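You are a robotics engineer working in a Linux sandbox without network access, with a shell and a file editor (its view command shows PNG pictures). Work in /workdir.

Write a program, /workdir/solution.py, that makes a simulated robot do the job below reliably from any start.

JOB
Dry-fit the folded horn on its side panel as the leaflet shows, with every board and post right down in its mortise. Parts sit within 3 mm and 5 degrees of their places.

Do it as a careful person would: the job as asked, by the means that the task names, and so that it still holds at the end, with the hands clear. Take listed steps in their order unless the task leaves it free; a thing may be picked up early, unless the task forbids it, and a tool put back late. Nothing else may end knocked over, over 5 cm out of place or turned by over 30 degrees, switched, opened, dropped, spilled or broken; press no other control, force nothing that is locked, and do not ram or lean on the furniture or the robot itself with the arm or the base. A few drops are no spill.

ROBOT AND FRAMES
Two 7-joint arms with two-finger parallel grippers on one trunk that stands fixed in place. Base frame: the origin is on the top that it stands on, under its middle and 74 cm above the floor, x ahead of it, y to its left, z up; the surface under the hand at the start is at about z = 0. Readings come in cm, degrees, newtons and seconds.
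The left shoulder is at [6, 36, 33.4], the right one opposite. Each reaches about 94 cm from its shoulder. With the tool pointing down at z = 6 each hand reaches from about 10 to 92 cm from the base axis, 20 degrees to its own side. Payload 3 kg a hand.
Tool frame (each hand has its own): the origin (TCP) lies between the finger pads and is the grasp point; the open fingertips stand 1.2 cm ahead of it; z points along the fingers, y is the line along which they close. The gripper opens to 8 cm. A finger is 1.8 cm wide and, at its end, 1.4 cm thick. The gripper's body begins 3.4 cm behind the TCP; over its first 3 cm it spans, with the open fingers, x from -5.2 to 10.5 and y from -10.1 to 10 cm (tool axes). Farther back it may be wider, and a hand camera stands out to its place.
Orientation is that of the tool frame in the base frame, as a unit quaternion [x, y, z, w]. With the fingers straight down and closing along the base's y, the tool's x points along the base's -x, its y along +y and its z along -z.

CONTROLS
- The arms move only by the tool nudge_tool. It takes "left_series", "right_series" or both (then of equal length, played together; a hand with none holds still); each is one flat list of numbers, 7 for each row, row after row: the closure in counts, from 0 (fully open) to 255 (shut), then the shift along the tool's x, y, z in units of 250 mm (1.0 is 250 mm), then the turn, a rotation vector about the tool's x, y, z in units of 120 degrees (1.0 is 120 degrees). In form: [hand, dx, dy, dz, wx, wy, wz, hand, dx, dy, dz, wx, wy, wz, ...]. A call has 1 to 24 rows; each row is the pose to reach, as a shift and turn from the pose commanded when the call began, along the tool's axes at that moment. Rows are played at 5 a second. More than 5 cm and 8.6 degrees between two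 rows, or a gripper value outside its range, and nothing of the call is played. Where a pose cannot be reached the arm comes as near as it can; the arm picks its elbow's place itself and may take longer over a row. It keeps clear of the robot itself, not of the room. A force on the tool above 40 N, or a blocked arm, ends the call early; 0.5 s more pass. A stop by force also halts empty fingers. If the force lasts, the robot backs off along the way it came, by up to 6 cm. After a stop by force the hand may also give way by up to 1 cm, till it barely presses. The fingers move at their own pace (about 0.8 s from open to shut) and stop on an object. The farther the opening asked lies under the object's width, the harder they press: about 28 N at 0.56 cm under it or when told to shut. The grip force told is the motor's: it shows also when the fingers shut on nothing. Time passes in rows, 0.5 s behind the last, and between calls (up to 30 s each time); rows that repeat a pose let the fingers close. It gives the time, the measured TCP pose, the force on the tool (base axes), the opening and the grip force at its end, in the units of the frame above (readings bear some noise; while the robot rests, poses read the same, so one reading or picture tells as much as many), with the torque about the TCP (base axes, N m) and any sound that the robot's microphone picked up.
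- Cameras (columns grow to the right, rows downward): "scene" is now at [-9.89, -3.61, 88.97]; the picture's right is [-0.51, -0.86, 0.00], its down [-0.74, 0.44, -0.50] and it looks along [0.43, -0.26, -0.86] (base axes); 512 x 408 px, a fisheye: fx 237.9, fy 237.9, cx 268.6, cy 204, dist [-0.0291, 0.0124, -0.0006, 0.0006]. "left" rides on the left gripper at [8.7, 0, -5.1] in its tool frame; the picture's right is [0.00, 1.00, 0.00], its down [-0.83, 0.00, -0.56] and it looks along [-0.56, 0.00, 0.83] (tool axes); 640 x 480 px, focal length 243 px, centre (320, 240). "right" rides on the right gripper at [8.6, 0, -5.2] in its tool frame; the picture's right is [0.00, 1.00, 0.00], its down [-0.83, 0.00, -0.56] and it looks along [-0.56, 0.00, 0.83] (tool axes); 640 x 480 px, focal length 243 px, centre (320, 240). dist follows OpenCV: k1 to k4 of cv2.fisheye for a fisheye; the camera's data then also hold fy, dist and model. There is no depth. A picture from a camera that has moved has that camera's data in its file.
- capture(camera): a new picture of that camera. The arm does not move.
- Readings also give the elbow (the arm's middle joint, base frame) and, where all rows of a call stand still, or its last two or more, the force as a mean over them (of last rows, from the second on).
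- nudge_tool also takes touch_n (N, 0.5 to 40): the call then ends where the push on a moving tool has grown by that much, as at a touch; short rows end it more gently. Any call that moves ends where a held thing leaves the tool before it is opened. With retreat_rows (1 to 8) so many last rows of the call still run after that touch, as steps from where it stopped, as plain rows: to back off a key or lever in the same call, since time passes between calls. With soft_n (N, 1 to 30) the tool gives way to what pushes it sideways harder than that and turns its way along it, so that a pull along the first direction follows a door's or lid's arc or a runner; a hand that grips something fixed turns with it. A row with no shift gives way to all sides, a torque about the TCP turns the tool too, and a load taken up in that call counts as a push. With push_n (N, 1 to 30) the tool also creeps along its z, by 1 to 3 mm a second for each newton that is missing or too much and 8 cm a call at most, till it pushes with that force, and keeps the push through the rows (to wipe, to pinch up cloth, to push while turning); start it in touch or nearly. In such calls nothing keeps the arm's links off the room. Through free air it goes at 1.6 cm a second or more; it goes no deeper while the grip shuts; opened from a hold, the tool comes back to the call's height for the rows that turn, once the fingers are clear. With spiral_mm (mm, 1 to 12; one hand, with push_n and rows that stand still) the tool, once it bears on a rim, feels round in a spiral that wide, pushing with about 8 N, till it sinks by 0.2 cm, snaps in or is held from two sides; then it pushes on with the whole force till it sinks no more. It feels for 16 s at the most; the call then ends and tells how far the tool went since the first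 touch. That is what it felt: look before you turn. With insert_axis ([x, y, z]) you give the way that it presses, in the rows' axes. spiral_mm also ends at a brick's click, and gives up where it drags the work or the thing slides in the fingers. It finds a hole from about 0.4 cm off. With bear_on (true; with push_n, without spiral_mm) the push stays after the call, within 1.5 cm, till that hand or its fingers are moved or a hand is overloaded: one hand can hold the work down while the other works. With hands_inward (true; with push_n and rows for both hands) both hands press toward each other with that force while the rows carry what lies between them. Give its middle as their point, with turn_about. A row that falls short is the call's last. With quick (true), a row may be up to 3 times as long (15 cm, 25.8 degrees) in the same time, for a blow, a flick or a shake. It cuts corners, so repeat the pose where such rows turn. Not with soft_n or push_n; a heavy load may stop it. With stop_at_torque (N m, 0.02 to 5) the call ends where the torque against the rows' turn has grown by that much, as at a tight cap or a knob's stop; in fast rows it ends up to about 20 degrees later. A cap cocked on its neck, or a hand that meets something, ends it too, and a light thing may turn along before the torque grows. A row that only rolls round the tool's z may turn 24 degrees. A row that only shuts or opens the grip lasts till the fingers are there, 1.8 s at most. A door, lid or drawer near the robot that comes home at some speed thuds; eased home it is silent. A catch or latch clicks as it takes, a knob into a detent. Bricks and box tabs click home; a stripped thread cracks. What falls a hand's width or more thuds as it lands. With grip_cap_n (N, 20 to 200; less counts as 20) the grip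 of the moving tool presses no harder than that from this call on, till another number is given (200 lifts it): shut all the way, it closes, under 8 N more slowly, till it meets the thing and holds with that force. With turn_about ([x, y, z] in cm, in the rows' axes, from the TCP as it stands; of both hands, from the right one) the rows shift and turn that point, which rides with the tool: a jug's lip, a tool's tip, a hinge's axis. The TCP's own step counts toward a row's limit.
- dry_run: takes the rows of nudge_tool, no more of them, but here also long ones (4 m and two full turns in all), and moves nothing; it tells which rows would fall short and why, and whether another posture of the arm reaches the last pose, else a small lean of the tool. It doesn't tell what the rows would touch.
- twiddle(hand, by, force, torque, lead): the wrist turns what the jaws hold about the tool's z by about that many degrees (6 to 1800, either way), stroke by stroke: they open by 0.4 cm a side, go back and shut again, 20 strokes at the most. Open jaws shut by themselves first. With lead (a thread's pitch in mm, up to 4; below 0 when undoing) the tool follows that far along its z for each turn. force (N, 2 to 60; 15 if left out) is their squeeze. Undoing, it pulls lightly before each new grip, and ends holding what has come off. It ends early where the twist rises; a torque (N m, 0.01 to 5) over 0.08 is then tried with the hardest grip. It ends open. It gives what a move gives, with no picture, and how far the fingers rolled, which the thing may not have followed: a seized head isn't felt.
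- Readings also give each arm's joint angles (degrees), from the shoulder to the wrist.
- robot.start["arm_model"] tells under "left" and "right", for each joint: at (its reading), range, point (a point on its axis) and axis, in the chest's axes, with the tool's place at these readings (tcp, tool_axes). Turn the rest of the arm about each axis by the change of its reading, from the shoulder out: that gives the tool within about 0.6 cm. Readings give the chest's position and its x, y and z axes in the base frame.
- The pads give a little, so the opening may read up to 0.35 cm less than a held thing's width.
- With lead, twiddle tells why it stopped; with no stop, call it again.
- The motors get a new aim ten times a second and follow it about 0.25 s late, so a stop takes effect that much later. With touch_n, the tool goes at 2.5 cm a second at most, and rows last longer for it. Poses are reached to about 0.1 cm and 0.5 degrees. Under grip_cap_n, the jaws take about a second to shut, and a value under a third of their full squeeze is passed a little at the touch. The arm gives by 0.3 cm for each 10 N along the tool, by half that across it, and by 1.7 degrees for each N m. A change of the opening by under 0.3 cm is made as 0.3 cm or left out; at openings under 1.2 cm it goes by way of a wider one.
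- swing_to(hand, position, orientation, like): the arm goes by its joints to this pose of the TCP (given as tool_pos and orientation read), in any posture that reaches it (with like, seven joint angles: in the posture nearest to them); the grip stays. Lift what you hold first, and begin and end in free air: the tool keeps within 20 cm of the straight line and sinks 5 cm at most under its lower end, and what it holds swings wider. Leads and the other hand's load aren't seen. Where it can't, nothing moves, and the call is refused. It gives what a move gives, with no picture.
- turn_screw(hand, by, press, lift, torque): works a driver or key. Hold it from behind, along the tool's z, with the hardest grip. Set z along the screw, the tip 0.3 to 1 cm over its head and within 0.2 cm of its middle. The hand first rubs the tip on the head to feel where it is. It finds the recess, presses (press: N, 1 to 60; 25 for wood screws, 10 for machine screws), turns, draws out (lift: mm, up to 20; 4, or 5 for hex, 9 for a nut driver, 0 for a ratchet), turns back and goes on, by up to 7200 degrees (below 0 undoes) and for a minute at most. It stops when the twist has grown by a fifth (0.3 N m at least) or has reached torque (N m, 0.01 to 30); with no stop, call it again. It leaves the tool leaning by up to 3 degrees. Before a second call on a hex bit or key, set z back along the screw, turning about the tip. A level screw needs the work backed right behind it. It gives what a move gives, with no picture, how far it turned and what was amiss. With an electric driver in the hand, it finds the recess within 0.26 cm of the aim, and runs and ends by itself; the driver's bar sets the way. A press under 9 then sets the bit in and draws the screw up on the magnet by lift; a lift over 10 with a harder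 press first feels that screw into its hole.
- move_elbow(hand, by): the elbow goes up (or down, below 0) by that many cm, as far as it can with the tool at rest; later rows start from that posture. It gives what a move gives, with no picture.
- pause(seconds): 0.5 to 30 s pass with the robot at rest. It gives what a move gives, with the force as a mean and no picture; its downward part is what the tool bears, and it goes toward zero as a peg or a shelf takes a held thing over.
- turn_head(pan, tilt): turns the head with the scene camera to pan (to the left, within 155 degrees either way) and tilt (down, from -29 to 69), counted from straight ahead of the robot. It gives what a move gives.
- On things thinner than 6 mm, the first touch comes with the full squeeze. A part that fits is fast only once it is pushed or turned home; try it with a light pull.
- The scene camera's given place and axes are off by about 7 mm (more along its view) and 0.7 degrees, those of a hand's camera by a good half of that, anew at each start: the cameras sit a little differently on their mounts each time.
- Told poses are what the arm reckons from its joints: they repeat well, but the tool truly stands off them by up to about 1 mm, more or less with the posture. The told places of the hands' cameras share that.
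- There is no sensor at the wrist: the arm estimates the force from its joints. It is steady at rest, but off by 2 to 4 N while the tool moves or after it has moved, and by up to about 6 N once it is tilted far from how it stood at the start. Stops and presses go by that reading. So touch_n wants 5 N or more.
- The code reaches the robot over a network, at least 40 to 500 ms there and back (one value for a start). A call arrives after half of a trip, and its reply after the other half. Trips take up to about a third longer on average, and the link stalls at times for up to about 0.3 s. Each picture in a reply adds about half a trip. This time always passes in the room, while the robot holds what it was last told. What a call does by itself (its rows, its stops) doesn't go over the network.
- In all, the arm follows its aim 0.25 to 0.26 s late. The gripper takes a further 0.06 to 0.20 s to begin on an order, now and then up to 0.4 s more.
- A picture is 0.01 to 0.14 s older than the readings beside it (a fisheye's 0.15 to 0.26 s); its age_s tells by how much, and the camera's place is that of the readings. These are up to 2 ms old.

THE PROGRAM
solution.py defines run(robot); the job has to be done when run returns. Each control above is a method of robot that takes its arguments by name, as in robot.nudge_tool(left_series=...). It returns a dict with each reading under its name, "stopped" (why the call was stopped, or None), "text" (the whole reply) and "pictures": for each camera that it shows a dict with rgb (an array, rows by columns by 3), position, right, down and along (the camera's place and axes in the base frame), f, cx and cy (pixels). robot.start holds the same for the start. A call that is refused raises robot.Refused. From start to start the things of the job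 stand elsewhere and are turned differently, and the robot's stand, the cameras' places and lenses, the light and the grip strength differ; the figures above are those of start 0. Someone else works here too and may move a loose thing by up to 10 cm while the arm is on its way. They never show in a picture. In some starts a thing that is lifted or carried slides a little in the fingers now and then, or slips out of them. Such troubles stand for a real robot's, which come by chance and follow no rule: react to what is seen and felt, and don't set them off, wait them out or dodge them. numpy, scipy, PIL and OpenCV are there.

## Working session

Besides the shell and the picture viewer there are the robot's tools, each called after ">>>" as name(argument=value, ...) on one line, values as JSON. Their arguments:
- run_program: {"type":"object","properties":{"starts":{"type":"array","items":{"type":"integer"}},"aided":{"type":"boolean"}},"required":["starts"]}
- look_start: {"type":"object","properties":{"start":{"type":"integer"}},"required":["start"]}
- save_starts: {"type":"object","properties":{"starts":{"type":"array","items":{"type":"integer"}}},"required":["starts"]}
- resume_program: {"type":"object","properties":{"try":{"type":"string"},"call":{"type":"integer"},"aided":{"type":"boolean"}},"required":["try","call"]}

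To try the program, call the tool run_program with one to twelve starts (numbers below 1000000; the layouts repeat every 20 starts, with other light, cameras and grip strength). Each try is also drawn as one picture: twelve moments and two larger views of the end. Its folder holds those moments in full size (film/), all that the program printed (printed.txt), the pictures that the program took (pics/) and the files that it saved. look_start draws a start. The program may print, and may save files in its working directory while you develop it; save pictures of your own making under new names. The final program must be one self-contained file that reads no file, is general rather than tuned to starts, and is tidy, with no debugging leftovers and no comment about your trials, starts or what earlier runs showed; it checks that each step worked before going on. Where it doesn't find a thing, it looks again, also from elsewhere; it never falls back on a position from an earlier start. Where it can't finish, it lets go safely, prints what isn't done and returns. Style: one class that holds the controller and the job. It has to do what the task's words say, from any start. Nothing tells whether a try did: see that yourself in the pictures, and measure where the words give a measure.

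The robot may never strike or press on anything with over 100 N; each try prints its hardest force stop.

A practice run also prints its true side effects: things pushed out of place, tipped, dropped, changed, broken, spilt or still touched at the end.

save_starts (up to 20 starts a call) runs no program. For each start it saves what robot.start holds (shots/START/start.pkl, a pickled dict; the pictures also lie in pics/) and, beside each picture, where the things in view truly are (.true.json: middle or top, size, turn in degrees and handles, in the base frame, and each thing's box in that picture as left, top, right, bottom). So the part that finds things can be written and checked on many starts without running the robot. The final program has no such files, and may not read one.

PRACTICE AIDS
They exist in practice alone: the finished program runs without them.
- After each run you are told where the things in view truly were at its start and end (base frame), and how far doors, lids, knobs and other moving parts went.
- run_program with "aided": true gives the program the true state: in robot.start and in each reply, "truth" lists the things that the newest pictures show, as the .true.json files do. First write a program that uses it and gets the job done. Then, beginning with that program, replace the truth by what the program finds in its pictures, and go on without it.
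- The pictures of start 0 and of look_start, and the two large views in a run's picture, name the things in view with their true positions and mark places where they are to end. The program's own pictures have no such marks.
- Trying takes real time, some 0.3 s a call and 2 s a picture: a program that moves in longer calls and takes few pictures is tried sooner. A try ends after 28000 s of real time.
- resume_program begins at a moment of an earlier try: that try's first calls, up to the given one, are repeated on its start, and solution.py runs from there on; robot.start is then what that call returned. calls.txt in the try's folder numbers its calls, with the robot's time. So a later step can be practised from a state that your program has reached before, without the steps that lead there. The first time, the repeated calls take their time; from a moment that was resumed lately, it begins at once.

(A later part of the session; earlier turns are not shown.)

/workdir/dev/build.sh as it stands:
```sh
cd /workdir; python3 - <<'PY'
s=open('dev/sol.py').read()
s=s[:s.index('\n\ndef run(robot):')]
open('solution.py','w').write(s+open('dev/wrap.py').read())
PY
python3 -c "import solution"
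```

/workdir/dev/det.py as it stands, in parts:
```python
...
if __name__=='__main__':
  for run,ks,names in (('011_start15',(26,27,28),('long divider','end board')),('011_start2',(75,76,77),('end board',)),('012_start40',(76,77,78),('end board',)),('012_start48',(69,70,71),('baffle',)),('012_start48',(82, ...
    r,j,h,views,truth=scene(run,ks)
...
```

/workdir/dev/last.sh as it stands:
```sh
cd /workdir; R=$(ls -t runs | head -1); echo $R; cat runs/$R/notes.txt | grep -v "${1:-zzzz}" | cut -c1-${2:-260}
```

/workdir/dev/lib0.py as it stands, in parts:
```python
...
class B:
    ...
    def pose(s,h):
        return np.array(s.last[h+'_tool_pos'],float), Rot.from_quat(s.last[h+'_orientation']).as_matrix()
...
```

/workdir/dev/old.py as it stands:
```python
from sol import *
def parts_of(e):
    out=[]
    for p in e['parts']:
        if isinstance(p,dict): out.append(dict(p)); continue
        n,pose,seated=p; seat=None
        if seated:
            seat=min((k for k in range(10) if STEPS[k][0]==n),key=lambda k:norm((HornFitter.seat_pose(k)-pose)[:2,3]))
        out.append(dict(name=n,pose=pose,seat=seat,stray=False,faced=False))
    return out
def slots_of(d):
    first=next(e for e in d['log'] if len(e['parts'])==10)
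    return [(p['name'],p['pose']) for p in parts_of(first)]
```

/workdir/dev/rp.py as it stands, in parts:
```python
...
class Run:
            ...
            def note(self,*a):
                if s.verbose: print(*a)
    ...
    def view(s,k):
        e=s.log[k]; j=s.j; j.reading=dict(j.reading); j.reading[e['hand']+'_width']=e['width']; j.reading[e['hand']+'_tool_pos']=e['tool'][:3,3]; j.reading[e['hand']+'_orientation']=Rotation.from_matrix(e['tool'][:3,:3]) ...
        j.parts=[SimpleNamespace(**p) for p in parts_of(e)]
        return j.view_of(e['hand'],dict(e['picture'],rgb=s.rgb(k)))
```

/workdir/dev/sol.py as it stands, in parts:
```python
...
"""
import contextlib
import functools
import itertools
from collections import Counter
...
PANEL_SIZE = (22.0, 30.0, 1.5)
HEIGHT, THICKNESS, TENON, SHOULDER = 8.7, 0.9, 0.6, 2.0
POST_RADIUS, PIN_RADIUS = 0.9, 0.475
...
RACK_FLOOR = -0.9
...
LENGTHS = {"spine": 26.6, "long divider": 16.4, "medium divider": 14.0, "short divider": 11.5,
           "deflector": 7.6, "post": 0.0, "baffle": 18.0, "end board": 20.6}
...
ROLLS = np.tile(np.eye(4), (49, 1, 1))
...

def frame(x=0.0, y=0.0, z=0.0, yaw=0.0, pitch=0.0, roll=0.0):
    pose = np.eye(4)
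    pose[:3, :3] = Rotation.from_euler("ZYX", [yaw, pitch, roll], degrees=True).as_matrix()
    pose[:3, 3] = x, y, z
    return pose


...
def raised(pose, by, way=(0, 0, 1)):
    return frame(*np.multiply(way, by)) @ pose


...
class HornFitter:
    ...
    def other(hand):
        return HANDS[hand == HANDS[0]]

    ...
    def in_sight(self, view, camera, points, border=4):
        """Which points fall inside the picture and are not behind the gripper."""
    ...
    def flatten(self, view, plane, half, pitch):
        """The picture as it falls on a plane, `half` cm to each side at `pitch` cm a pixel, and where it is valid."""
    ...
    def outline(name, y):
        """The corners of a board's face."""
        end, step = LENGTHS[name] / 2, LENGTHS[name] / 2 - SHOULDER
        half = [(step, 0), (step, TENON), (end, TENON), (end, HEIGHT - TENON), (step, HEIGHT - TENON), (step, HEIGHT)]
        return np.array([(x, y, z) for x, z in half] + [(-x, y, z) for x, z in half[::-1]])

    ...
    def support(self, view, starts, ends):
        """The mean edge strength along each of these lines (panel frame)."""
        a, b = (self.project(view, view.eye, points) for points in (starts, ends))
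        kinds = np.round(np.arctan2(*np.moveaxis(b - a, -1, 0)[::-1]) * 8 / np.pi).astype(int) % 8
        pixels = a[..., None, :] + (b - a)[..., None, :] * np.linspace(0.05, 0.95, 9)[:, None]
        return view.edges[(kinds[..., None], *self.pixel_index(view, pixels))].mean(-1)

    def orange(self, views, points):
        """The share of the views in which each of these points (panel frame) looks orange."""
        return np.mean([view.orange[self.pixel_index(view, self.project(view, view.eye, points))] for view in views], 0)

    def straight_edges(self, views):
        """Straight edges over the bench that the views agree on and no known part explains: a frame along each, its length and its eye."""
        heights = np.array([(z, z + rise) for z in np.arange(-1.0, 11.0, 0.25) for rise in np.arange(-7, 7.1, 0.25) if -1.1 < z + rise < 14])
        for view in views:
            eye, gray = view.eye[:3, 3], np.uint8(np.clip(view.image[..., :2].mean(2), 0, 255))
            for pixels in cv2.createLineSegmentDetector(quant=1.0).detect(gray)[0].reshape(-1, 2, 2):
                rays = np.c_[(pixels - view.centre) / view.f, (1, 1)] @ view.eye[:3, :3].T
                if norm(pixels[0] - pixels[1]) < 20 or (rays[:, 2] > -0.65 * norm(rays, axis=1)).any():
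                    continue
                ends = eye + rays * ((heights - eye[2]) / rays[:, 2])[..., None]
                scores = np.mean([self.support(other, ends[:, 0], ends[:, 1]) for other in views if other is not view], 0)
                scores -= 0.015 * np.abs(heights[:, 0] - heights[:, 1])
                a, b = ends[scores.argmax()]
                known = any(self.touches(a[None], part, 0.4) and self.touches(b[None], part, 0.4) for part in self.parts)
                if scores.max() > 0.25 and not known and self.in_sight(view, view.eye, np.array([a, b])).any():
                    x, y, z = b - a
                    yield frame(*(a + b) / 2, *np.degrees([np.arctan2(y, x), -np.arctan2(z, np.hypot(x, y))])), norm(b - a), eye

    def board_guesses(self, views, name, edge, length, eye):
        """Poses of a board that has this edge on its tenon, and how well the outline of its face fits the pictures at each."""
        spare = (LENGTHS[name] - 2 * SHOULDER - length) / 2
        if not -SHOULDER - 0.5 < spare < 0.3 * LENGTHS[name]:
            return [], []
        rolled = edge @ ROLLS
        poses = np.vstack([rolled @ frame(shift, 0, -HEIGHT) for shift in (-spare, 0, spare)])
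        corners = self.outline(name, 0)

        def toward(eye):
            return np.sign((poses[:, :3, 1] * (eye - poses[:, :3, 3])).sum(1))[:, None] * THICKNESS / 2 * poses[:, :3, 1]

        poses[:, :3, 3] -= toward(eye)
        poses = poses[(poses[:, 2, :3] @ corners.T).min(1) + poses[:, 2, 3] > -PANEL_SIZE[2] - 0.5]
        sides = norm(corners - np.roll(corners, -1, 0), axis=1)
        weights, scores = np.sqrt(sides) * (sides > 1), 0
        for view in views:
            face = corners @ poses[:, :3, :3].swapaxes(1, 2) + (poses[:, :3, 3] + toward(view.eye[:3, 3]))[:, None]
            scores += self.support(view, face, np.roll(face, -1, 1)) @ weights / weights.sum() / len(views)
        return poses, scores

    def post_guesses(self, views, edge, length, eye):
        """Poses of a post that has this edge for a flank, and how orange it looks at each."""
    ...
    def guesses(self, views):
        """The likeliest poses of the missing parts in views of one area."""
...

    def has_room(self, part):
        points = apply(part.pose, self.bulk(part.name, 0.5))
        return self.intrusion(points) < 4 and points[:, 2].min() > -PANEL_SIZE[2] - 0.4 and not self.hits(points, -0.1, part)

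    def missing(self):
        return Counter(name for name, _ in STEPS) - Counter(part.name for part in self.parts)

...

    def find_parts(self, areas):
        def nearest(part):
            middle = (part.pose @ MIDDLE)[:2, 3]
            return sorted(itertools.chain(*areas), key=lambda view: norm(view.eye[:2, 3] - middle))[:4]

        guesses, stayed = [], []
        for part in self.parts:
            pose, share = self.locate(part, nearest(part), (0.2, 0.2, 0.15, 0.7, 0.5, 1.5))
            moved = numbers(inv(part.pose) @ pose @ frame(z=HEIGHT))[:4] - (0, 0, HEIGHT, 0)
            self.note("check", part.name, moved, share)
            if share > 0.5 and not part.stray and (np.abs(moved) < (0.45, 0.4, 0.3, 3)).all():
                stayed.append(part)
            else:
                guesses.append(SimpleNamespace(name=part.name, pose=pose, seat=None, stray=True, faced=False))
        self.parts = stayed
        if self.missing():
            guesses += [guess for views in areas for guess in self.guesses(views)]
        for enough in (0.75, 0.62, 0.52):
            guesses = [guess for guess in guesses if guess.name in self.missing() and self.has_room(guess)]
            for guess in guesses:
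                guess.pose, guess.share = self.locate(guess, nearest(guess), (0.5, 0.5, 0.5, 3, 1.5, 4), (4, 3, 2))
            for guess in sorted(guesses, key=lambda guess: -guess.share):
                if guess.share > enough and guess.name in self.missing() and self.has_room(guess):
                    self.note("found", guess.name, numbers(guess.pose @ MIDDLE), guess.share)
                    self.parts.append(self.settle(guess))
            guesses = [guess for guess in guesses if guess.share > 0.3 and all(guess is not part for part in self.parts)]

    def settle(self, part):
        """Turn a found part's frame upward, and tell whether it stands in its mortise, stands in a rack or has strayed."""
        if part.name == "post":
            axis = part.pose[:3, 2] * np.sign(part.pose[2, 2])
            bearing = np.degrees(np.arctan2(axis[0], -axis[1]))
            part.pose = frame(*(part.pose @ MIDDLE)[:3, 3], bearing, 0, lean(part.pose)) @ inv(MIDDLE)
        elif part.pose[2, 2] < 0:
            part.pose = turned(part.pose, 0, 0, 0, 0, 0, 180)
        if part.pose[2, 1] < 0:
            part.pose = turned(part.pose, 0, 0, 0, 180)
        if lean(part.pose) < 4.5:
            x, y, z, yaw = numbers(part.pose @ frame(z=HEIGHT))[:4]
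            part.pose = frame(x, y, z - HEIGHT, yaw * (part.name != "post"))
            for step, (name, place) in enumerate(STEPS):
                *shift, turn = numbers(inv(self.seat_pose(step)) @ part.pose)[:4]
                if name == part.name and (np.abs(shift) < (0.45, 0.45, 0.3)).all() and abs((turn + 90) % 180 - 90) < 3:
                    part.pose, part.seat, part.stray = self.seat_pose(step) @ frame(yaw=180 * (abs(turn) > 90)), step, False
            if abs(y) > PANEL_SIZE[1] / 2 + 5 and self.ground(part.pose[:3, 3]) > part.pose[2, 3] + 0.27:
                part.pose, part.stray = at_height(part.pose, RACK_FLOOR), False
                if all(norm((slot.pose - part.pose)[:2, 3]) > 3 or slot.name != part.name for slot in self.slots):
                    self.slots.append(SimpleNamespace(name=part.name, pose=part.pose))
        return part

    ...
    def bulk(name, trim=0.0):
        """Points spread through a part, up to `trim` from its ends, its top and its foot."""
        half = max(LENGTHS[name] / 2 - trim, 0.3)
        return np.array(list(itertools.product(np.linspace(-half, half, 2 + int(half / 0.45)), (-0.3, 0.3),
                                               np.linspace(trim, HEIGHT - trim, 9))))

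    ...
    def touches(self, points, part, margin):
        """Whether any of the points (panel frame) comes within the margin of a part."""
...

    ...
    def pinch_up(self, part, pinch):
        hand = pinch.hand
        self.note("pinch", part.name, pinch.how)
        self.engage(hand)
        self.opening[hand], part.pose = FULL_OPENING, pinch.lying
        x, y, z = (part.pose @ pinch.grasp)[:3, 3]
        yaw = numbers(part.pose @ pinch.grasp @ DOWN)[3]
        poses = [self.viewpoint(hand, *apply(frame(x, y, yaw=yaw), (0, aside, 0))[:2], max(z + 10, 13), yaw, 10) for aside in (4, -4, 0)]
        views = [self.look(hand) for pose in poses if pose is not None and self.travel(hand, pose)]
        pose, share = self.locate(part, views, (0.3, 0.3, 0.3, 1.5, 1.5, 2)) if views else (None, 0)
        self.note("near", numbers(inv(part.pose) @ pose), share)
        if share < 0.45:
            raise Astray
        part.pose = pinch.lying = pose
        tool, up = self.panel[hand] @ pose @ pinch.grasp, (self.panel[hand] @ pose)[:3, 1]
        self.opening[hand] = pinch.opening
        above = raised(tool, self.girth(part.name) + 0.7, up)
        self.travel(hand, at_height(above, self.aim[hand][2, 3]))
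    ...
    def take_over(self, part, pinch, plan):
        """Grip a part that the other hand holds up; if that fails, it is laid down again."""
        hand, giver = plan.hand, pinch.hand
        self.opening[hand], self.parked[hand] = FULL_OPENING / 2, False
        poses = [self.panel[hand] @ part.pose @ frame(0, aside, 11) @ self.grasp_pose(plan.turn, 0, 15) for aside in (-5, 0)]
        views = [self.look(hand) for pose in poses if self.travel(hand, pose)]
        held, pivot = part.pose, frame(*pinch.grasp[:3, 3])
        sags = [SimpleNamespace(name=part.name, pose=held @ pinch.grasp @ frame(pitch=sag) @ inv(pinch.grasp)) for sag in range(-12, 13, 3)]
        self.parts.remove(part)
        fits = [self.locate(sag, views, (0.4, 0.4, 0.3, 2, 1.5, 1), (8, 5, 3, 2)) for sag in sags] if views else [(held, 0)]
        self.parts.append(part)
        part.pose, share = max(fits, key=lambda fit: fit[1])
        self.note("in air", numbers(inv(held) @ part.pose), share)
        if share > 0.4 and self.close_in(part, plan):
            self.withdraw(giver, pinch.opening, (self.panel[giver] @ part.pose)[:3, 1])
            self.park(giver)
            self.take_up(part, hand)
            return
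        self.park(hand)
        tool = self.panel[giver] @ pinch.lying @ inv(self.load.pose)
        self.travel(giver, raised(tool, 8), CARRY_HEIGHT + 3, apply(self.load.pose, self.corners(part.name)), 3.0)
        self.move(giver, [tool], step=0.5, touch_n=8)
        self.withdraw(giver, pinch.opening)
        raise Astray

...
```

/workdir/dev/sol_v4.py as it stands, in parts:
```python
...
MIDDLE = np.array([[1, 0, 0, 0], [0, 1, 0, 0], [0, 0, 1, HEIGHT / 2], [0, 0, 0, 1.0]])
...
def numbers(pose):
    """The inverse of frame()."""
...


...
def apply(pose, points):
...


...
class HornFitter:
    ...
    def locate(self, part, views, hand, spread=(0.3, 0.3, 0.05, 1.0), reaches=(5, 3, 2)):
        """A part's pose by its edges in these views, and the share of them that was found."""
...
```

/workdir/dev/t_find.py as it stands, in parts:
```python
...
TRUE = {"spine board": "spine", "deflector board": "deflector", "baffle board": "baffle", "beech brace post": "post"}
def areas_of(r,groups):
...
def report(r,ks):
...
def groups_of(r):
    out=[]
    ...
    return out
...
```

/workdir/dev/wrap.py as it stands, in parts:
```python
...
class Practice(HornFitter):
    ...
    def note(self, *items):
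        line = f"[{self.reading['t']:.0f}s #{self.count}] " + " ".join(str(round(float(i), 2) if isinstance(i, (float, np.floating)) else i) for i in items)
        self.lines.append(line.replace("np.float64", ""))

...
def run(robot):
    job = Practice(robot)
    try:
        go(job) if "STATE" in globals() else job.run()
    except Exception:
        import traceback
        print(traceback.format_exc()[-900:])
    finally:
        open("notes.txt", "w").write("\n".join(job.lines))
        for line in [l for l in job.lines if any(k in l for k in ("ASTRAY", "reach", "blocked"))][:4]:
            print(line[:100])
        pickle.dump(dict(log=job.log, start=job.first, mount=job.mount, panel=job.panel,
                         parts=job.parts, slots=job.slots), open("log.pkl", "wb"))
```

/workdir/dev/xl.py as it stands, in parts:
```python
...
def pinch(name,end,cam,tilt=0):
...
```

```bash
cd /workdir/dev; cat > t_dbg.py <<'PY'
import sys
from t_find import *
run,name=sys.argv[1],sys.argv[2]
r=Run(run); r.verbose=False; G=groups_of(r)[:2] if len(sys.argv)<4 else eval(sys.argv[3]); A=areas_of(r,G); j=r.j; j.parts=[]
for g,views in zip(G,A):
    h=r.log[g[0]]['hand']
    print([(apply(inv(j.panel[h]),t['centre']).round(1),t['tilt']) for t in r.log[g[0]]['truth'] if TRUE.get(t['name'],t['name'])==name])
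    for gs in j.guesses(views):
        if gs.name==name:
            p,sh=j.locate(gs,views,(0.5,0.5,0.5,3,1.5,4),(4,3,2)); print(numbers(gs.pose@MIDDLE).round(1),numbers(p@MIDDLE).round(1),round(sh,2))
PY
python3 t_dbg.py 012_start41 "medium divider"; python3 t_dbg.py 012_start42 deflector; python3 t_dbg.py 012_start44 spine; python3 t_dbg.py 012_start49 baffle; grep -n "def survey" -A75 sol_v4.py | head -150
```

```text
[(array([ -0. , -26.2,   3.6]), 0)]
[ -1.9 -29.8   3.4 179.9   0.    0. ] [ -2.  -30.    3.5 179.8  -0.1   2.7] 0.7
[  -1.2  -29.8    3.8 -180.     4.4    0. ] [ -0.9 -30.    3.6 179.9   0.2   2.9] 0.56
[   2.1  -29.8    3.5 -179.7    2.5    0. ] [   2.   -29.8    3.6 -179.9    0.1    0.4] 0.71
[  -0.3  -33.4    3.4 -179.7    0.     0. ] [  -0.2  -33.4    3.5 -180.     0.1   -0.2] 0.52
[   0.2  -31.1    4.  -179.5   -0.    20. ] [   0.2  -31.1    3.8 -179.6    1.1   17.2] 0.45
[(array([ -0.1, -26.2,   3.5]), 0)]
[  -0.9   26.3    3.5 -179.6    1.2    0. ] [  -1.1   26.1    3.5 -179.9    0.6    1.3] 0.7
[-3.  29.7  3.3  0.   1.   0. ] [-3.2 29.8  3.5  0.1 -0.3 -0.3] 0.61
[ 0.6 29.8  3.4 -0.1  0.   0. ] [ 0.4 30.1  3.5 -0.1 -0.9  3.7] 0.5
[-1.2 33.5  3.4  1.3  0.   0. ] [-1.3 34.   3.5  0.  -0.1  8. ] 0.44
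[-1.8 26.2  3.4  0.2  0.  -0. ] [-1.8 26.1  3.5  0.1 -0.6 -1.7] 0.52
[(array([-5. , 22.6,  3.5]), 0)]
[  4.3 -29.8   3.5 179.  -11.3   0. ] [   4.8  -29.8    3.6 -179.6   -6.3   -0.1] 0.46
[  6.8  -3.7   5.6 -91.1   0.   25. ] [  7.1  -3.    5.7 -88.7   3.   27.7] 0.4
[  -3.   -31.1    4.  -178.6    0.    20. ] [ -3.2 -31.1   4.2 179.9  -0.4  18.9] 0.37
[ -6.1 -33.4   3.9   0.1   0.    0. ] [ -6.5 -33.5   3.5   0.    0.5  -0.9] 0.6
[  -3.1  -26.2    3.4 -179.4    0.     0. ] [  -3.1  -26.2    3.6 -179.8    0.5   -1. ] 0.63
[(array([-4.9, 22.6,  3.5]), 0)]
[  8.    8.8   7.1 -92.9  -7.9  20. ] [  8.7   7.2   5.  -93.   -6.9  22.2] 0.25
[ 6.4 29.8  3.6  0.6  0.   0. ] [ 6.4 29.8  3.7  0.2  1.5 -0.5] 0.58
[-6.3 29.8  3.7  0.1  0.   0. ] [-6.4 29.8  3.6  0.  -0.3 -0.3] 0.57
[ 2.7 33.4  3.6  1.4  0.   0. ] [ 2.4 33.4  3.7  0.3  4.4  0.5] 0.4
[  -5.1   31.     4.5 -179.4    0.   -20. ] [ -5.   31.1   4.2 179.9   1.5 -18.7] 0.3
[(array([-0. , 33.3,  3.5]), 0)]
[  8.1   1.6   3.4  90.3   0.  -25. ] [  7.8   3.1   4.3  89.9   0.3 -25.9] 0.42
[ 12.5  -6.9   1.9  90.8   0.  -35. ] [ 12.9  -6.5   1.5  92.   -1.8 -36.4] 0.43
[   3.2  -33.4    3.6 -179.9    0.     0. ] [  3.  -33.5   3.6 179.9  -0.3   0.2] 0.68
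[  9.3  -5.6   6.2 -99.  -19.   35. ] [  9.3  -5.9   6.6 -99.9 -19.5  36.9] 0.36
[   9.3  -25.7    2.8 -179.3   -1.7   -5. ] [   8.6  -25.7    2.8 -179.3   -6.3   -5.8] 0.31
[(array([ 0.1, 33.5,  3.4]), 0)]
[   0.1   34.4    3.4 -179.9    0.     0. ] [   0.6   34.4    3.4 -180.     0.    -0.3] 0.43
[ 11.2   2.2   1.9  90.7  -0.  -45. ] [ 11.4   1.8   1.3  88.8   3.4 -44.8] 0.55
[ 11.9   0.8   5.3 -89.   -0.   20. ] [ 13.2  -0.    3.4 -88.4   1.8  22.8] 0.47
[ -1.5  34.4   3.4 179.9   1.1   0. ] [  -1.1   34.5    3.3 -180.     0.1   -0.3] 0.41
[   3.1   30.     2.8 -180.    -1.6    0. ] [  3.2  29.9   3.4 180.   -0.    0.3] 0.61
[(array([ -0. , -29.8,   3.7]), 0)]
[  -1.3  -33.5    3.4 -179.9    0.     0. ] [ -1.3 -33.4   3.5 179.9  -0.4   0.2] 0.76
[ -0.6 -33.4   3.4  -0.1   0.    0. ] [ -0.4 -33.4   3.5  -0.1   0.4  -0.1] 0.64
[   0.2  -33.4    3.4 -179.9    0.     0. ] [  0.5 -33.4   3.5 179.9  -0.6   0. ] 0.67
[  8.4  -5.2   3.   91.4   0.  -30. ] [  7.9  -5.7   3.9  91.9  -4.9 -26.2] 0.42
[ -0.  -34.3   3.4  -0.2   0.    0. ] [ -0.1 -34.8   3.6  -0.4   0.8  -6.7] 0.33
[(array([  0.1, -29.8,   3.4]), 0)]
[  9.4   6.    3.1  89.8   0.  -20. ] [  9.5   6.3   3.1  88.9   1.3 -22.1] 0.44
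[ 1.1 29.6  3.7  1.   2.7  0. ] [ 1.2 29.7  3.6  0.   0.1 -0.2] 0.7
[ 0.4 33.3  3.6  0.4  0.   0. ] [ 0.5 33.4  3.6  0.   0.1  0.9] 0.6
[-3.9 33.4  3.4 -1.  -2.4  0. ] [-4.3 33.4  3.6  0.2  0.4  0.6] 0.71
[-0.  29.2  3.4 -0.   0.   5. ] [ 0.1 29.1  3.5  0.1 -0.1  3.8] 0.43
669:    def survey(self, hand, x, y, stations):
670-        """Add the missing parts that stand around (x, y) to the known ones."""
671-        self.engage(hand)
672-        self.opening[hand] = FULL_OPENING
673-        views = self.look_around(hand, x, y, stations)
674-        found = []
675-        for part in self.candidates(hand, views, x, y) if len(views) > 1 else ():
676-            if part.name in self.missing():
677-                part.pose, part.share = self.locate(part, views, hand, (0.3, 0.3, 0.3, 1.0))
678-                found.append(part)
679-        for part in sorted(found, key=lambda part: -part.share):
680-            outline = apply(part.pose, self.corners(part.name) * (1, 1, 0) + (0, 0, HEIGHT / 2))
681-            if (part.share > 0.55 and part.name in self.missing()
682-                    and not any(self.touches(outline, other.name, other.pose, 0.2) for other in self.parts)):
683-                floor = min(FLOORS, key=lambda floor: abs(floor - part.pose[2, 3]))
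684-                self.parts.append(SimpleNamespace(name=part.name, pose=at_height(part.pose, floor), seated=False, faced=False))
685-                self.note("found", part.name, numbers(part.pose), part.share)
686-
687:    def survey_rack(self, hand, stations):
688-        side = np.sign(self.arms[hand].shoulder[1] - self.panel[hand][1, 3])
689-        self.survey(hand, 0.0, side * (PANEL_SIZE[1] / 2 + 13), stations)
690-
691-    def inspect(self, part, hand, turn, spread=(0.3, 0.3, 0.05, 1.0)):
692-        """Look at a standing part from above, with both its ends in the picture; again from elsewhere if that shows too little."""
693-        pose, share = part.pose, 0.0
694-        for tilts, aside in (((25, 20, 15, 10, 0), 0.0), ((15, 25, 0), 3.0), ((15, 25, 0), -3.0)):
695-            tools = (at_height(self.panel[hand] @ part.pose @ frame(0, aside) @ self.grasp_pose(turn, offset, tilt), CARRY_HEIGHT)
696-                     for offset in (0, 2, -2, 4, -4) for tilt in tilts)
697-            tool = next((tool for tool in tools if self.reachable(hand, tool)), None)
698-            if tool is not None and self.travel(hand, tool):
699-                pose, share = self.locate(part, [self.look(hand)], hand, spread)
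700-                self.note("inspect", part.name, hand, numbers(inv(part.pose) @ pose), share)
701-                if share > (0.4 if part.name == "post" else 0.5):
702-                    return pose
703-        raise Astray(part)
704-
705-    def face_baffle(self, part):
706-        """Turn the baffle's frame toward its opening, as a look at its face shows it."""
707-        hand = min(HANDS, key=lambda hand: self.polar(hand, (self.panel[hand] @ part.pose)[:3, 3])[0])
708-        self.engage(hand)
709-        self.opening[hand] = FULL_OPENING
710-        x, y, _, yaw = numbers(part.pose)[:4]
711-        inward = np.sign(-part.pose[:2, 1] @ (x, y))
712-        for turn, distance, z in ((90, 5, 17), (60, 5, 17), (120, 5, 17), (90, 8, 20), (30, 7, 18), (150, 7, 18)):
713-            pose = self.viewpoint(hand, *apply(part.pose, (0, inward * distance, 0))[:2], z, yaw - inward * turn, 0)
714-            if pose is None or not self.travel(hand, pose):
715-                continue
716-            view, patterns = self.look(hand), []
717-            for end in (BAFFLE_HOLE[0], -BAFFLE_HOLE[0]):
718-                face = self.panel[hand] @ part.pose @ frame(end, inward * THICKNESS / 2, HEIGHT / 2, roll=90)
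719-                image, valid = self.flatten(view, face, (BAFFLE_HOLE[1],) * 2, 0.1)
720-                image = np.log(image + 8)
721-                detail = cv2.GaussianBlur(image, (0, 0), 2) - cv2.GaussianBlur(image, (0, 0), 8)
722-                patterns.append(np.abs(detail).mean() if valid.all() else np.nan)
723-            self.note("baffle", patterns)
724-            if np.max(patterns) > 2 * np.min(patterns):
725-                part.pose, part.faced = part.pose @ frame(yaw=180 * np.argmax(patterns)), True
726-                return
727-        raise Unfinished("the baffle's opening was not seen")
728-
729-    def in_hand(self, part, hand, view, expected, spread, last=(0, 0), drops=()):
730-        """How a carried part has shifted and swung from where it is expected in the tool's frame, and the share of its edges found.
731-
732-        last is the drop and the swing seen before, and drops are others to try.
733-        """
734-        others = self.neighbours(part, inv(self.panel[hand]) @ view.tool @ expected)
735-
736-        def cameras(p):
737-            return [inv(view.tool @ self.slid(expected, *p)) @ view.camera]
738-
739-        def match(drop):
740-            camera = cameras((0, 0, drop, 0, last[1]))[0]
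741-            edges = self.part_edges(part.name, camera[:3, 3])
742-            points, pixels, _, found = self.trace(view, camera, edges[edges[:, 2] > HEIGHT - TENON - 0.1], 4)
743-            misses = norm(pixels - self.project(view, camera, points), axis=1)
744-            return (found * np.exp(-misses / 3)).sum() / max(len(points), 25)
745-
746-        fits = [self.fit([view], cameras, lambda eye: self.part_edges(part.name, eye, others), spread, (5, 3, 2),
747-                         np.array([0, 0, drop, 0, last[1]])) for drop in [last[0]] + sorted(drops, key=match)[-3:]]
748-        change, share = max(fits, key=lambda fit: fit[1] + 0.08 * (abs(fit[0][2] - last[0]) < 0.3) - (fit[0][2] > 0.4))
749-        self.note("in hand", change, share)
750-        return change, share
751-
752-    @staticmethod
753-    def slid(pose, *change):
754-        """A part's pose in the tool after a change about the fingers: y is their closing line and z the part's height."""
755-        pinch = frame(*numbers(inv(pose) @ DOWN)[:4])
756-        return pose @ pinch @ frame(*change) @ inv(pinch)
757-
758-    # ---------------------------------------------------------------- planning
759-
760-    @staticmethod
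761-    def grasp_pose(turn, offset=0.0, tilt=0.0, depth=0.0):
762-        """The tool in a part's frame: `offset` from the middle toward the camera's side, which `tilt` raises."""
```

```bash
cd /workdir/dev; sed -n 615,668p sol_v4.py
```

```text
    def neighbours(self, part, pose):
        """The names of the other parts near this pose, with their poses in its frame."""
        return [(other.name, inv(pose) @ other.pose) for other in self.parts
                if other is not part and norm(other.pose[:2, 3] - pose[:2, 3]) < 25]

    def locate(self, part, views, hand, spread=(0.3, 0.3, 0.05, 1.0), reaches=(5, 3, 2)):
        """A part's pose by its edges in these views, and the share of them that was found."""
        others = self.neighbours(part, part.pose)

        def cameras(p):
            return [inv(self.panel[hand] @ part.pose @ frame(*p)) @ view.camera for view in views]

        change, share = self.fit(views, cameras, lambda eye: self.part_edges(part.name, eye, others, len(spread) > 4), spread, reaches)
        return part.pose @ frame(*change), share

    def candidates(self, hand, views, x, y):
        """Places around (x, y) where a part may stand: bright bars and orange spots that all views show at the tops' height."""
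        half, pitch = np.array([20.0, 14.0]), 0.12
        bars, spots = [], []
        for view in views:
            image, valid = self.flatten(view, self.panel[hand] @ frame(x, y, RACK_FLOOR + HEIGHT - 0.4), half, pitch)
            image = np.log(image + 8)
            bar = cv2.morphologyEx(image[..., :2].mean(2), cv2.MORPH_TOPHAT, cv2.getStructuringElement(cv2.MORPH_ELLIPSE, (15, 15)))
            spot = image[..., 0] - image[..., 2]
            bars.append(np.where(valid, bar, np.inf))
            spots.append(np.where(valid, spot - np.median(spot[valid]), np.inf))
        for cues, threshold in ((bars, 0.1), (spots, 0.22)):
            mask = (np.min(cues, 0) > threshold) & (np.isfinite(cues).sum(0) > 1)
            mask = cv2.morphologyEx(mask.astype(np.uint8), cv2.MORPH_OPEN, np.ones((3, 3), np.uint8))
            for contour in cv2.findContours(mask, cv2.RETR_EXTERNAL, cv2.CHAIN_APPROX_NONE)[0]:
                points = contour[:, 0] * pitch - half + (x, y)
                axes = np.linalg.svd(points - points.mean(0), full_matrices=False)[2]
                low, high = (points @ axes.T).min(0), (points @ axes.T).max(0)
                (length, width), middle = high - low, (low + high) / 2 @ axes
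                pose = frame(*middle, RACK_FLOOR, np.degrees(np.arctan2(axes[0, 1], axes[0, 0])))
                if cues is spots and length < 3.5 and width > 1.2:
                    yield SimpleNamespace(name="post", pose=frame(*middle, RACK_FLOOR))
                for name, full in LENGTHS.items():
                    if cues is bars and name != "post" and width < 1.6 and -1.0 < full - length < 4.5:
                        for shift in {0.0, round((full - length) / 2, 1), round((length - full) / 2, 1)}:
                            yield SimpleNamespace(name=name, pose=pose @ frame(shift))

    def look_around(self, hand, x, y, stations):
        views = []
        for forward, aside, z, tilt in stations:
            pose = self.viewpoint(hand, x + forward, y + aside, z, 0, tilt)
            if pose is not None and self.travel(hand, pose):
                views.append(self.look(hand))
        return views

    def missing(self):
        return Counter(step[0] for step in STEPS) - Counter(part.name for part in self.parts)
```

```bash
cd /workdir/dev; cp sol.py sol_v5a.py; python3 - <<'PY'
s=open('sol.py').read()
a=s.index("    def straight_edges(self, views):"); b=s.index("    def has_room(self, part):")
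new='''    def straight_edges(self, views):
        """Straight edges over the bench that the views agree on and no known part explains: a frame along each, its length and its eye."""
        heights = np.array([(z, z + rise) for z in np.arange(-1.0, 11.0, 0.25) for rise in np.arange(-7, 7.1, 0.25) if -1.1 < z + rise < 14])
        for view in views:
            eye, gray = view.eye[:3, 3], np.uint8(np.clip(view.image[..., :2].mean(2), 0, 255))
            for pixels in cv2.createLineSegmentDetector(quant=1.0).detect(gray)[0].reshape(-1, 2, 2):
                rays = np.c_[(pixels - view.centre) / view.f, (1, 1)] @ view.eye[:3, :3].T
                if norm(pixels[0] - pixels[1]) < 20 or (rays[:, 2] > -0.65 * norm(rays, axis=1)).any():
                    continue
                ends = eye + rays * ((heights - eye[2]) / rays[:, 2])[..., None]
                scores = np.mean([self.support(other, ends[:, 0], ends[:, 1]) for other in views if other is not view], 0)
                scores -= 0.015 * np.abs(heights[:, 0] - heights[:, 1])
                a, b = ends[scores.argmax()]
                known = any(self.touches(a[None], part, 0.4) and self.touches(b[None], part, 0.4) for part in self.parts)
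                if scores.max() > 0.25 and not known and self.in_sight(view, view.eye, np.array([a, b])).any():
                    x, y, z = b - a
                    yield frame(*(a + b) / 2, *np.degrees([np.arctan2(y, x), -np.arctan2(z, np.hypot(x, y))])), norm(b - a), eye

    def board_guesses(self, views, name, edge, length):
        """Poses of a board that has this edge on its tenon, and how well the outline of its face fits the pictures at each."""
        spare = (LENGTHS[name] - 2 * SHOULDER - length) / 2
        if not -SHOULDER - 0.5 < spare < 0.3 * LENGTHS[name]:
            return [], []
        poses = np.vstack([edge @ ROLLS @ frame(shift, way * THICKNESS / 2, -HEIGHT) for shift in (-spare, 0, spare) for way in (-1, 1)])
        corners = self.outline(name, 0)
        poses = poses[(poses[:, 2, :3] @ corners.T).min(1) + poses[:, 2, 3] > -PANEL_SIZE[2] - 0.5]
        sides = norm(corners - np.roll(corners, -1, 0), axis=1)
        weights, scores = np.sqrt(sides) * (sides > 1), 0
        for view in views:
            near = np.sign((poses[:, :3, 1] * (view.eye[:3, 3] - poses[:, :3, 3])).sum(1))[:, None]
            face = corners @ poses[:, :3, :3].swapaxes(1, 2) + (poses[:, :3, 3] + near * THICKNESS / 2 * poses[:, :3, 1])[:, None]
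            scores += self.support(view, face, np.roll(face, -1, 1)) @ weights / weights.sum() / len(views)
        return poses, scores

    def post_guesses(self, views, edge, length, eye):
        """Poses of a post that has this edge for a flank, and how orange it looks at each."""
        spare = (HEIGHT - 2 * TENON - length) / 2
        aside = np.cross(edge[:3, 0], eye - edge[:3, 3])
        poses = [raised(edge @ frame(shift, pitch=90) @ inv(MIDDLE), way * POST_RADIUS / norm(aside), aside)
                 for shift in (-spare, 0, spare) for way in (-1, 1) if spare > -1]
        return poses, [self.orange(views, apply(pose, self.bulk("post", 0.8))).mean() for pose in poses]

    def rack_guesses(self, views):
        """Parts that may stand under the bright bars and orange spots which all views show at the height of the racks' tops."""
        middle, half, pitch = np.mean([view.eye[:2, 3] for view in views], 0), np.array([30.0, 18.0]), 0.12
        plane = frame(*middle, RACK_FLOOR + HEIGHT - 0.4)
        bars, spots = [], []
        for view in views:
            image, valid = self.flatten(view, view.camera @ inv(view.eye) @ plane, half, pitch)
            image = np.log(image + 8)
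            bar = cv2.morphologyEx(image[..., :2].mean(2), cv2.MORPH_TOPHAT, cv2.getStructuringElement(cv2.MORPH_ELLIPSE, (15, 15)))
            spot = image[..., 0] - image[..., 2]
            bars.append(np.where(valid, bar, np.inf))
            spots.append(np.where(valid, spot - np.median(spot[valid]), np.inf))
        for cues, threshold in ((bars, 0.1), (spots, 0.22)):
            mask = (np.min(cues, 0) > threshold) & (np.isfinite(cues).sum(0) > 1)
            mask = cv2.morphologyEx(mask.astype(np.uint8), cv2.MORPH_OPEN, np.ones((3, 3), np.uint8))
            for contour in cv2.findContours(mask, cv2.RETR_EXTERNAL, cv2.CHAIN_APPROX_NONE)[0]:
                points = contour[:, 0] * pitch - half + middle
                axes = np.linalg.svd(points - points.mean(0), full_matrices=False)[2]
                low, high = (points @ axes.T).min(0), (points @ axes.T).max(0)
                length, width = high - low
                pose = frame(*(low + high) / 2 @ axes, RACK_FLOOR, np.degrees(np.arctan2(axes[0, 1], axes[0, 0])))
                if cues is spots and length < 3.5 and width > 1.2:
                    yield "post", pose
                for name, full in LENGTHS.items():
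                    if cues is bars and name != "post" and width < 1.6 and -1.0 < full - length < 4.5:
                        yield from ((name, pose @ frame(share * (full - length))) for share in (0, -0.5, 0.5))

    def guesses(self, views):
        """Possible poses of the missing parts in views of one area, each with a score."""
        found = [(1.0, name, pose) for name, pose in self.rack_guesses(views)]
        for edge, length, eye in self.straight_edges(views):
            for name in self.missing():
                poses, scores = self.post_guesses(views, edge, length, eye) if name == "post" else self.board_guesses(views, name, edge, length)
                if len(poses) and max(scores) > 0.38:
                    found.append((max(scores), name, poses[np.argmax(scores)]))
        return found

'''
s=s[:a]+new+s[b:]
a=s.index("    def find_parts(self, areas):"); b=s.index("    def settle(self, part):")
new='''    @staticmethod
    def nearest_views(part, areas):
        middle = (part.pose @ MIDDLE)[:2, 3]
        return sorted(itertools.chain(*areas), key=lambda view: norm(view.eye[:2, 3] - middle))[:4]

    def find_parts(self, areas):
        """Keep the parts that the views show unmoved, and search the views for the others."""
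        guesses, stayed = [], []
        for part in self.parts:
            pose, share = self.locate(part, self.nearest_views(part, areas), (0.2, 0.2, 0.15, 0.7, 0.5, 1.5))
            moved = numbers(inv(part.pose) @ pose @ frame(z=HEIGHT))[:4] - (0, 0, HEIGHT, 0)
            self.note("check", part.name, moved, share)
            if share > 0.5 and not part.stray and (np.abs(moved) < (0.45, 0.4, 0.3, 3)).all():
                stayed.append(part)
            else:
                guesses.append((2.0, part.name, pose))
        self.parts = stayed
        for views in areas if self.missing() else ():
            guesses += self.guesses(views)
        guesses = [Part(name, pose) for _, name, pose in sorted(guesses, key=lambda guess: -guess[0])]
        shares = {}
        for enough in (0.78, 0.78, 0.7, 0.62, 0.52):
            guesses = [guess for guess in guesses if guess.name in self.missing() and self.has_room(guess)]
            shares = {guess: share for guess, share in shares.items() if guess in guesses and share > 0.3}
            fresh = []
            for guess in guesses:
                rivals = [other for other in fresh if other.name == guess.name]
                if (guess not in shares and len(rivals) < 2 + 2 * self.missing()[guess.name]
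                        and all(norm(((guess.pose - other.pose) @ MIDDLE)[:3, 3]) > 0.5 for other in rivals)):
                    fresh.append(guess)
            for guess in fresh + list(shares):
                guess.pose, shares[guess] = self.locate(guess, self.nearest_views(guess, areas), (0.5, 0.5, 0.5, 3, 1.5, 4), (4, 3, 2))
            for guess in sorted(shares, key=shares.get, reverse=True):
                if shares[guess] > enough and guess.name in self.missing() and self.has_room(guess):
                    self.note("found", guess.name, numbers(guess.pose @ MIDDLE), shares[guess])
                    self.parts.append(self.settle(guess))
            guesses = [guess for guess in guesses if shares.get(guess, 1.0) > 0.3 and guess not in self.parts]

'''
s=s[:a]+new+s[b:]
s=s.replace('''def frame(x=0.0''','''@dataclasses.dataclass(eq=False)
class Part:
    """A board or post: it stands in the mortise of step `seat`, stands in a rack, or has strayed."""
    name: str
    pose: np.ndarray
    seat: int = None
    stray: bool = True
    faced: bool = False


def frame(x=0.0''',1).replace("import contextlib\n","import contextlib\nimport dataclasses\n")
s=s.replace("self.slots.append(SimpleNamespace(name=part.name, pose=part.pose))","self.slots.append(Part(part.name, part.pose))")
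s=s.replace("sags = [SimpleNamespace(name=part.name, pose=held @ pinch.grasp @ frame(pitch=sag) @ inv(pinch.grasp)) for","sags = [Part(part.name, held @ pinch.grasp @ frame(pitch=sag) @ inv(pinch.grasp)) for")
open('sol.py','w').write(s)
for f in ('wrap.py','rp.py'):
    s=open(f).read(); s=s.replace("SimpleNamespace(**p)","Part(**p)").replace("parts=job.parts, slots=job.slots","parts=[dict(vars(p)) for p in job.parts]"); open(f,'w').write(s)
PY
python3 t_find.py 012_start4{0,1,2,3,4} & python3 t_find.py 012_start4{5,6,7,8,9}; wait
```

```text
012_start40 [[7, 8, 9], [15, 16, 17]] {} [] 13.1
012_start45 [[7, 8, 9], [15, 16, 17]] {} [] 14.3
012_start41 [[7, 8, 9], [15, 16, 17]] {} [] 15.5
012_start46 [[7, 8, 9], [15, 16, 17]] {} [] 14.3
012_start47 [[7, 8, 9], [15, 16, 17]] {} ['end: err [ 0.31  0.11 -0.14] lean 0/0', 'baf: err [ 0.29  0.11 -0.14] lean 0/0'] 12.9
012_start42 [[7, 8, 9], [15, 16, 17]] {} [] 14.9
012_start48 [[7, 8, 9], [15, 16, 17]] {} [] 16.0
012_start43 [[7, 8, 9], [15, 16, 17]] {} [] 14.6
012_start49 [[7, 8, 9], [15, 16, 17]] {} [] 13.8
012_start44 [[7, 8, 9], [15, 16, 17]] {} [] 14.2
```

```bash
cd /workdir/dev; cat > t_find2.py <<'PY'
from t_find import *
for run,ks in (('011_start15',(26,27,28)),('011_start2',(75,76,77)),('012_start40',(76,77,78)),('012_start48',(69,70,71)),('012_start48',(82,83,84))):
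    r=Run(run); r.verbose=False; A=areas_of(r,[ks]); j=r.j
    h=r.log[ks[0]]['hand']; c=np.mean([v.eye[:2,3] for v in A[0]],0)
    far=[p for p in j.parts if abs(p.pose[1,3]-c[1])>17]; j.parts=[p for p in j.parts if p not in far]
    names=[p.name for p in j.parts]
    real=j.missing; farc=Counter(p.name for p in far); j.missing=lambda: real()-farc
    lines=[]; j.note=lambda *a: lines.append(a)
    t=time.time(); j.find_parts(A)
    print(run,c.round(0),[(a[1][:3],round(a[3],2)) for a in lines if a[0]=='check'],'\n   ',[(a[1],a[2].round(1),round(a[3],2)) for a in lines if a[0]=='found'],dict(j.missing()),report(r,ks),round(time.time()-t,1),flush=True)
PY
python3 t_find2.py | sed 's/np.float64//g; s/array//g'
```

```text
011_start15 [-3. 26.] [('end', (0.12)), ('def', (0.91)), ('pos', (0.85))] 
    [('long divider', ([-0.2, 30.8,  1. , -0.7,  0.2, 89.6]), (0.93)), ('end board', ([  -0.1,   34.5,    0.1, -180. ,   -0.2,   90.1]), (0.89))] {} ['lon:S err [ 0.15 -0.08  0.1 ] lean 90/90', 'end:S err [ 0.25 -0.04  0.08] lean 90/90'] 3.4
011_start2 [ -3. -33.] [] 
    [('end board', ([  -0.2,  -29.1,    0.1, -179.1,    0.3,  -90.5]), (0.96))] {} ['end:S err [-0.02 -0.03  0.06] lean 90/90'] 1.6
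012_start40 [-4. 15.] [('baf', (0.75)), ('med', (0.92)), ('pos', (0.81)), ('spi', (0.78)), ('lon', (0.88))] 
    [('end board', ([ -0.6,  14.9,   3.4, 180. ,  -1.7, -17.6]), (0.85))] {} ['end:S err [ 0.01 -0.04 -0.05] lean 18/18'] 2.1
012_start48 [-11.  10.] [('sho', (0.92)), ('pos', (0.87)), ('med', (0.93)), ('lon', (0.85)), ('spi', (0.88))] 
    [('baffle', ([ -8.2,  17.1,   4.3, 122.4,   1.8,   1.1]), (0.93))] {} ['baf:S err [ 0.04  0.14 -0.03] lean 0/2'] 2.0
012_start48 [-3. 15.] [('pos', (0.84)), ('med', (0.9)), ('lon', (0.9)), ('spi', (0.65)), ('baf', (0.79))] 
    [('end board', ([ -0.1,  14.7,   3.5, 180. ,  -1.7, -14.9]), (0.89))] {} ['end:S err [ 0.   -0.07  0.08] lean 15/16'] 2.2
```

```bash
cd /workdir/dev; python3 - <<'PY'
s=open('sol.py').read()
s=s.replace("held, pivot = part.pose, frame(*pinch.grasp[:3, 3])","held = part.pose")
s=s.replace("if views else (None, 0)","if views else (part.pose, 0)")
open('sol.py','w').write(s)
PY
./build.sh
```

```text
bash: ./build.sh: Permission denied
```

>>> run_program(starts=[40,43,48], aided=true)

```text
start 40: the program ran to its end; ended at 64 s after 35 calls; force stops 1, the hardest at 46 N; side effects: none; picture: runs/015_start40/film.png
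truly, at the start (base frame, cm): spine board middle [39.0, 11.4, 5.0], turned 0.0 degrees; long divider middle [39.0, 4.2, 5.0], turned 0.0 degrees; medium divider middle [39.0, -48.2, 5.0], turned 0.0 degrees; short divider middle [34.0, -44.6, 5.0], turned 0.0 degrees; deflector board middle [34.0, 0.6, 5.0], turned 0.0 degrees; baffle board middle [39.0, -51.8, 5.0], turned 0.0 degrees; end board middle [39.0, 7.8, 5.0], turned 0.0 degrees; end board middle [39.0, -55.4, 5.0], turned 0.0 degrees; beech brace post middle [46.0, 0.6, 5.0], turned 90.0 degrees; beech brace post middle [46.0, -44.6, 5.0], turned 90.0 degrees; leaflet middle [62.9, -22.7, 13.3], turned -89.0 degrees; mortised side panel middle [39.0, -22.0, 0.8], turned -90.0 degrees; ceramic resistor middle [47.5, 26.0, 1.5], turned -90.0 degrees; red capacitor middle [47.6, 34.0, 2.5], turned -90.0 degrees; ceramic resistor middle [41.8, 26.0, 1.5], turned -90.0 degrees; yellow capacitor middle [41.8, 34.0, 2.2], turned -90.0 degrees
truly, at the end (base frame, cm): spine board middle [39.0, 11.4, 5.0], turned 0.0 degrees; long divider middle [39.0, 4.2, 5.0], turned 0.0 degrees; medium divider middle [38.7, -52.0, 2.6], turned 4.0 degrees; short divider middle [33.7, -47.8, 3.0], turned 4.0 degrees; deflector board middle [34.0, 0.6, 5.0], turned 0.0 degrees; baffle board middle [39.1, -56.2, 2.6], turned 5.0 degrees; end board middle [39.0, 7.8, 5.0], turned 0.0 degrees; end board middle [39.1, -60.9, 1.1], turned -1.0 degrees; beech brace post middle [46.0, 0.6, 5.0], turned 90.0 degrees; beech brace post middle [42.9, -45.9, 2.1], turned 102.0 degrees; leaflet middle [64.8, -22.3, 13.3], turned -89.0 degrees
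[62s #8] 0 every row is in reach
[62s #8] -2 every row is in reach
[62s #8] -4 every row is in reach
[62s #8] -5 every row is in reach

start 43: the program ran to its end; ended at 40 s after 32 calls; force stops 2, the hardest at 54 N; side effects: none; picture: runs/015_start43/film.png
truly, at the start (base frame, cm): spine board middle [39.0, 26.4, 5.0], turned 0.0 degrees; long divider middle [39.0, 19.2, 5.0], turned 0.0 degrees; medium divider middle [39.0, -33.2, 5.0], turned 0.0 degrees; short divider middle [34.0, -29.6, 5.0], turned 0.0 degrees; deflector board middle [34.0, 15.6, 5.0], turned 0.0 degrees; baffle board middle [39.0, -36.8, 5.0], turned 0.0 degrees; end board middle [39.0, 22.8, 5.0], turned 0.0 degrees; end board middle [39.0, -40.4, 5.0], turned 0.0 degrees; beech brace post middle [46.0, 15.6, 5.0], turned 90.0 degrees; beech brace post middle [46.0, -29.6, 5.0], turned 90.0 degrees; leaflet middle [63.8, -5.1, 13.3], turned -93.0 degrees; ceramic resistor middle [47.5, 41.0, 1.5], turned -90.0 degrees; red capacitor middle [47.6, 49.0, 2.5], turned -90.0 degrees; ceramic resistor middle [41.8, 41.0, 1.5], turned -90.0 degrees; yellow capacitor middle [41.9, 49.0, 2.2], turned -90.0 degrees; mortised side panel middle [39.0, -7.0, 0.8], turned -90.0 degrees
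truly, at the end (base frame, cm): spine board middle [39.0, 26.4, 5.0], turned 0.0 degrees; long divider middle [39.0, 19.2, 5.0], turned 0.0 degrees; medium divider middle [38.9, -38.7, 2.6], turned -2.0 degrees; short divider middle [34.0, -29.6, 5.0], turned 0.0 degrees; deflector board middle [34.0, 15.6, 5.0], turned 0.0 degrees; baffle board middle [38.8, -41.8, 1.7], turned -1.0 degrees; end board middle [39.0, 22.8, 5.0], turned 0.0 degrees; end board middle [39.2, -47.2, 0.5], turned 0.0 degrees; beech brace post middle [46.0, 15.6, 5.0], turned 90.0 degrees; beech brace post middle [45.3, -32.5, 3.0], turned 113.0 degrees; leaflet middle [63.8, -5.1, 13.3], turned -93.0 degrees; mortised side panel middle [39.0, -7.0, 0.8], turned -90.0 degrees
[39s #8] 0 every row is in reach
[39s #8] -2 every row is in reach
[39s #8] -4 every row is in reach
[39s #8] -5 every row is in reach

start 48: the program ran to its end; ended at 58 s after 35 calls; force stops 1, the hardest at 40 N; side effects: none; picture: runs/015_start48/film.png
truly, at the start (base frame, cm): spine board middle [39.0, 6.4, 5.0], turned 0.0 degrees; long divider middle [39.0, -0.8, 5.0], turned 0.0 degrees; medium divider middle [39.0, -53.2, 5.0], turned 0.0 degrees; short divider middle [34.0, -49.6, 5.0], turned 0.0 degrees; deflector board middle [34.0, -4.4, 5.0], turned 0.0 degrees; baffle board middle [39.0, -56.8, 5.0], turned 0.0 degrees; end board middle [39.0, 2.8, 5.0], turned 0.0 degrees; end board middle [39.0, -60.4, 5.0], turned 0.0 degrees; beech brace post middle [46.0, -4.4, 5.0], turned 90.0 degrees; beech brace post middle [46.0, -49.6, 5.0], turned 90.0 degrees; leaflet middle [63.4, -28.1, 13.3], turned -90.0 degrees; ceramic resistor middle [47.5, 21.0, 1.5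], turned -90.0 degrees; ceramic resistor middle [41.8, 21.0, 1.5], turned -90.0 degrees; mortised side panel middle [39.0, -27.0, 0.8], turned -90.0 degrees; red capacitor middle [47.6, 29.0, 2.5], turned -90.0 degrees; yellow capacitor middle [41.9, 29.0, 2.2], turned -90.0 degrees
truly, at the end (base frame, cm): spine board middle [39.0, 6.4, 5.0], turned 0.0 degrees; long divider middle [39.0, -0.8, 5.0], turned 0.0 degrees; medium divider middle [38.7, -57.1, 3.1], turned 2.0 degrees; short divider middle [33.9, -49.6, 5.0], turned 0.0 degrees; deflector board middle [34.0, -4.4, 5.0], turned 0.0 degrees; baffle board middle [38.8, -62.4, 2.6], turned 0.0 degrees; end board middle [39.0, 2.8, 5.0], turned 0.0 degrees; end board middle [39.1, -63.8, 1.7], turned 1.0 degrees; beech brace post middle [46.0, -4.4, 5.0], turned 90.0 degrees; beech brace post middle [46.0, -49.6, 5.0], turned 90.0 degrees; leaflet middle [64.4, -28.2, 13.3], turned -89.0 degrees
[50s #6] STOP right travel right hand out of reach, approached as far as the arm can: row 3 (row 3: 
[57s #8] 0 every row is in reach
[57s #8] -2 every row is in reach
[57s #8] -4 every row is in reach
```

```bash
cd /workdir/dev; chmod +x build.sh last.sh; ./build.sh && grep -c STATE= ../solution.py
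```

```text
0
```

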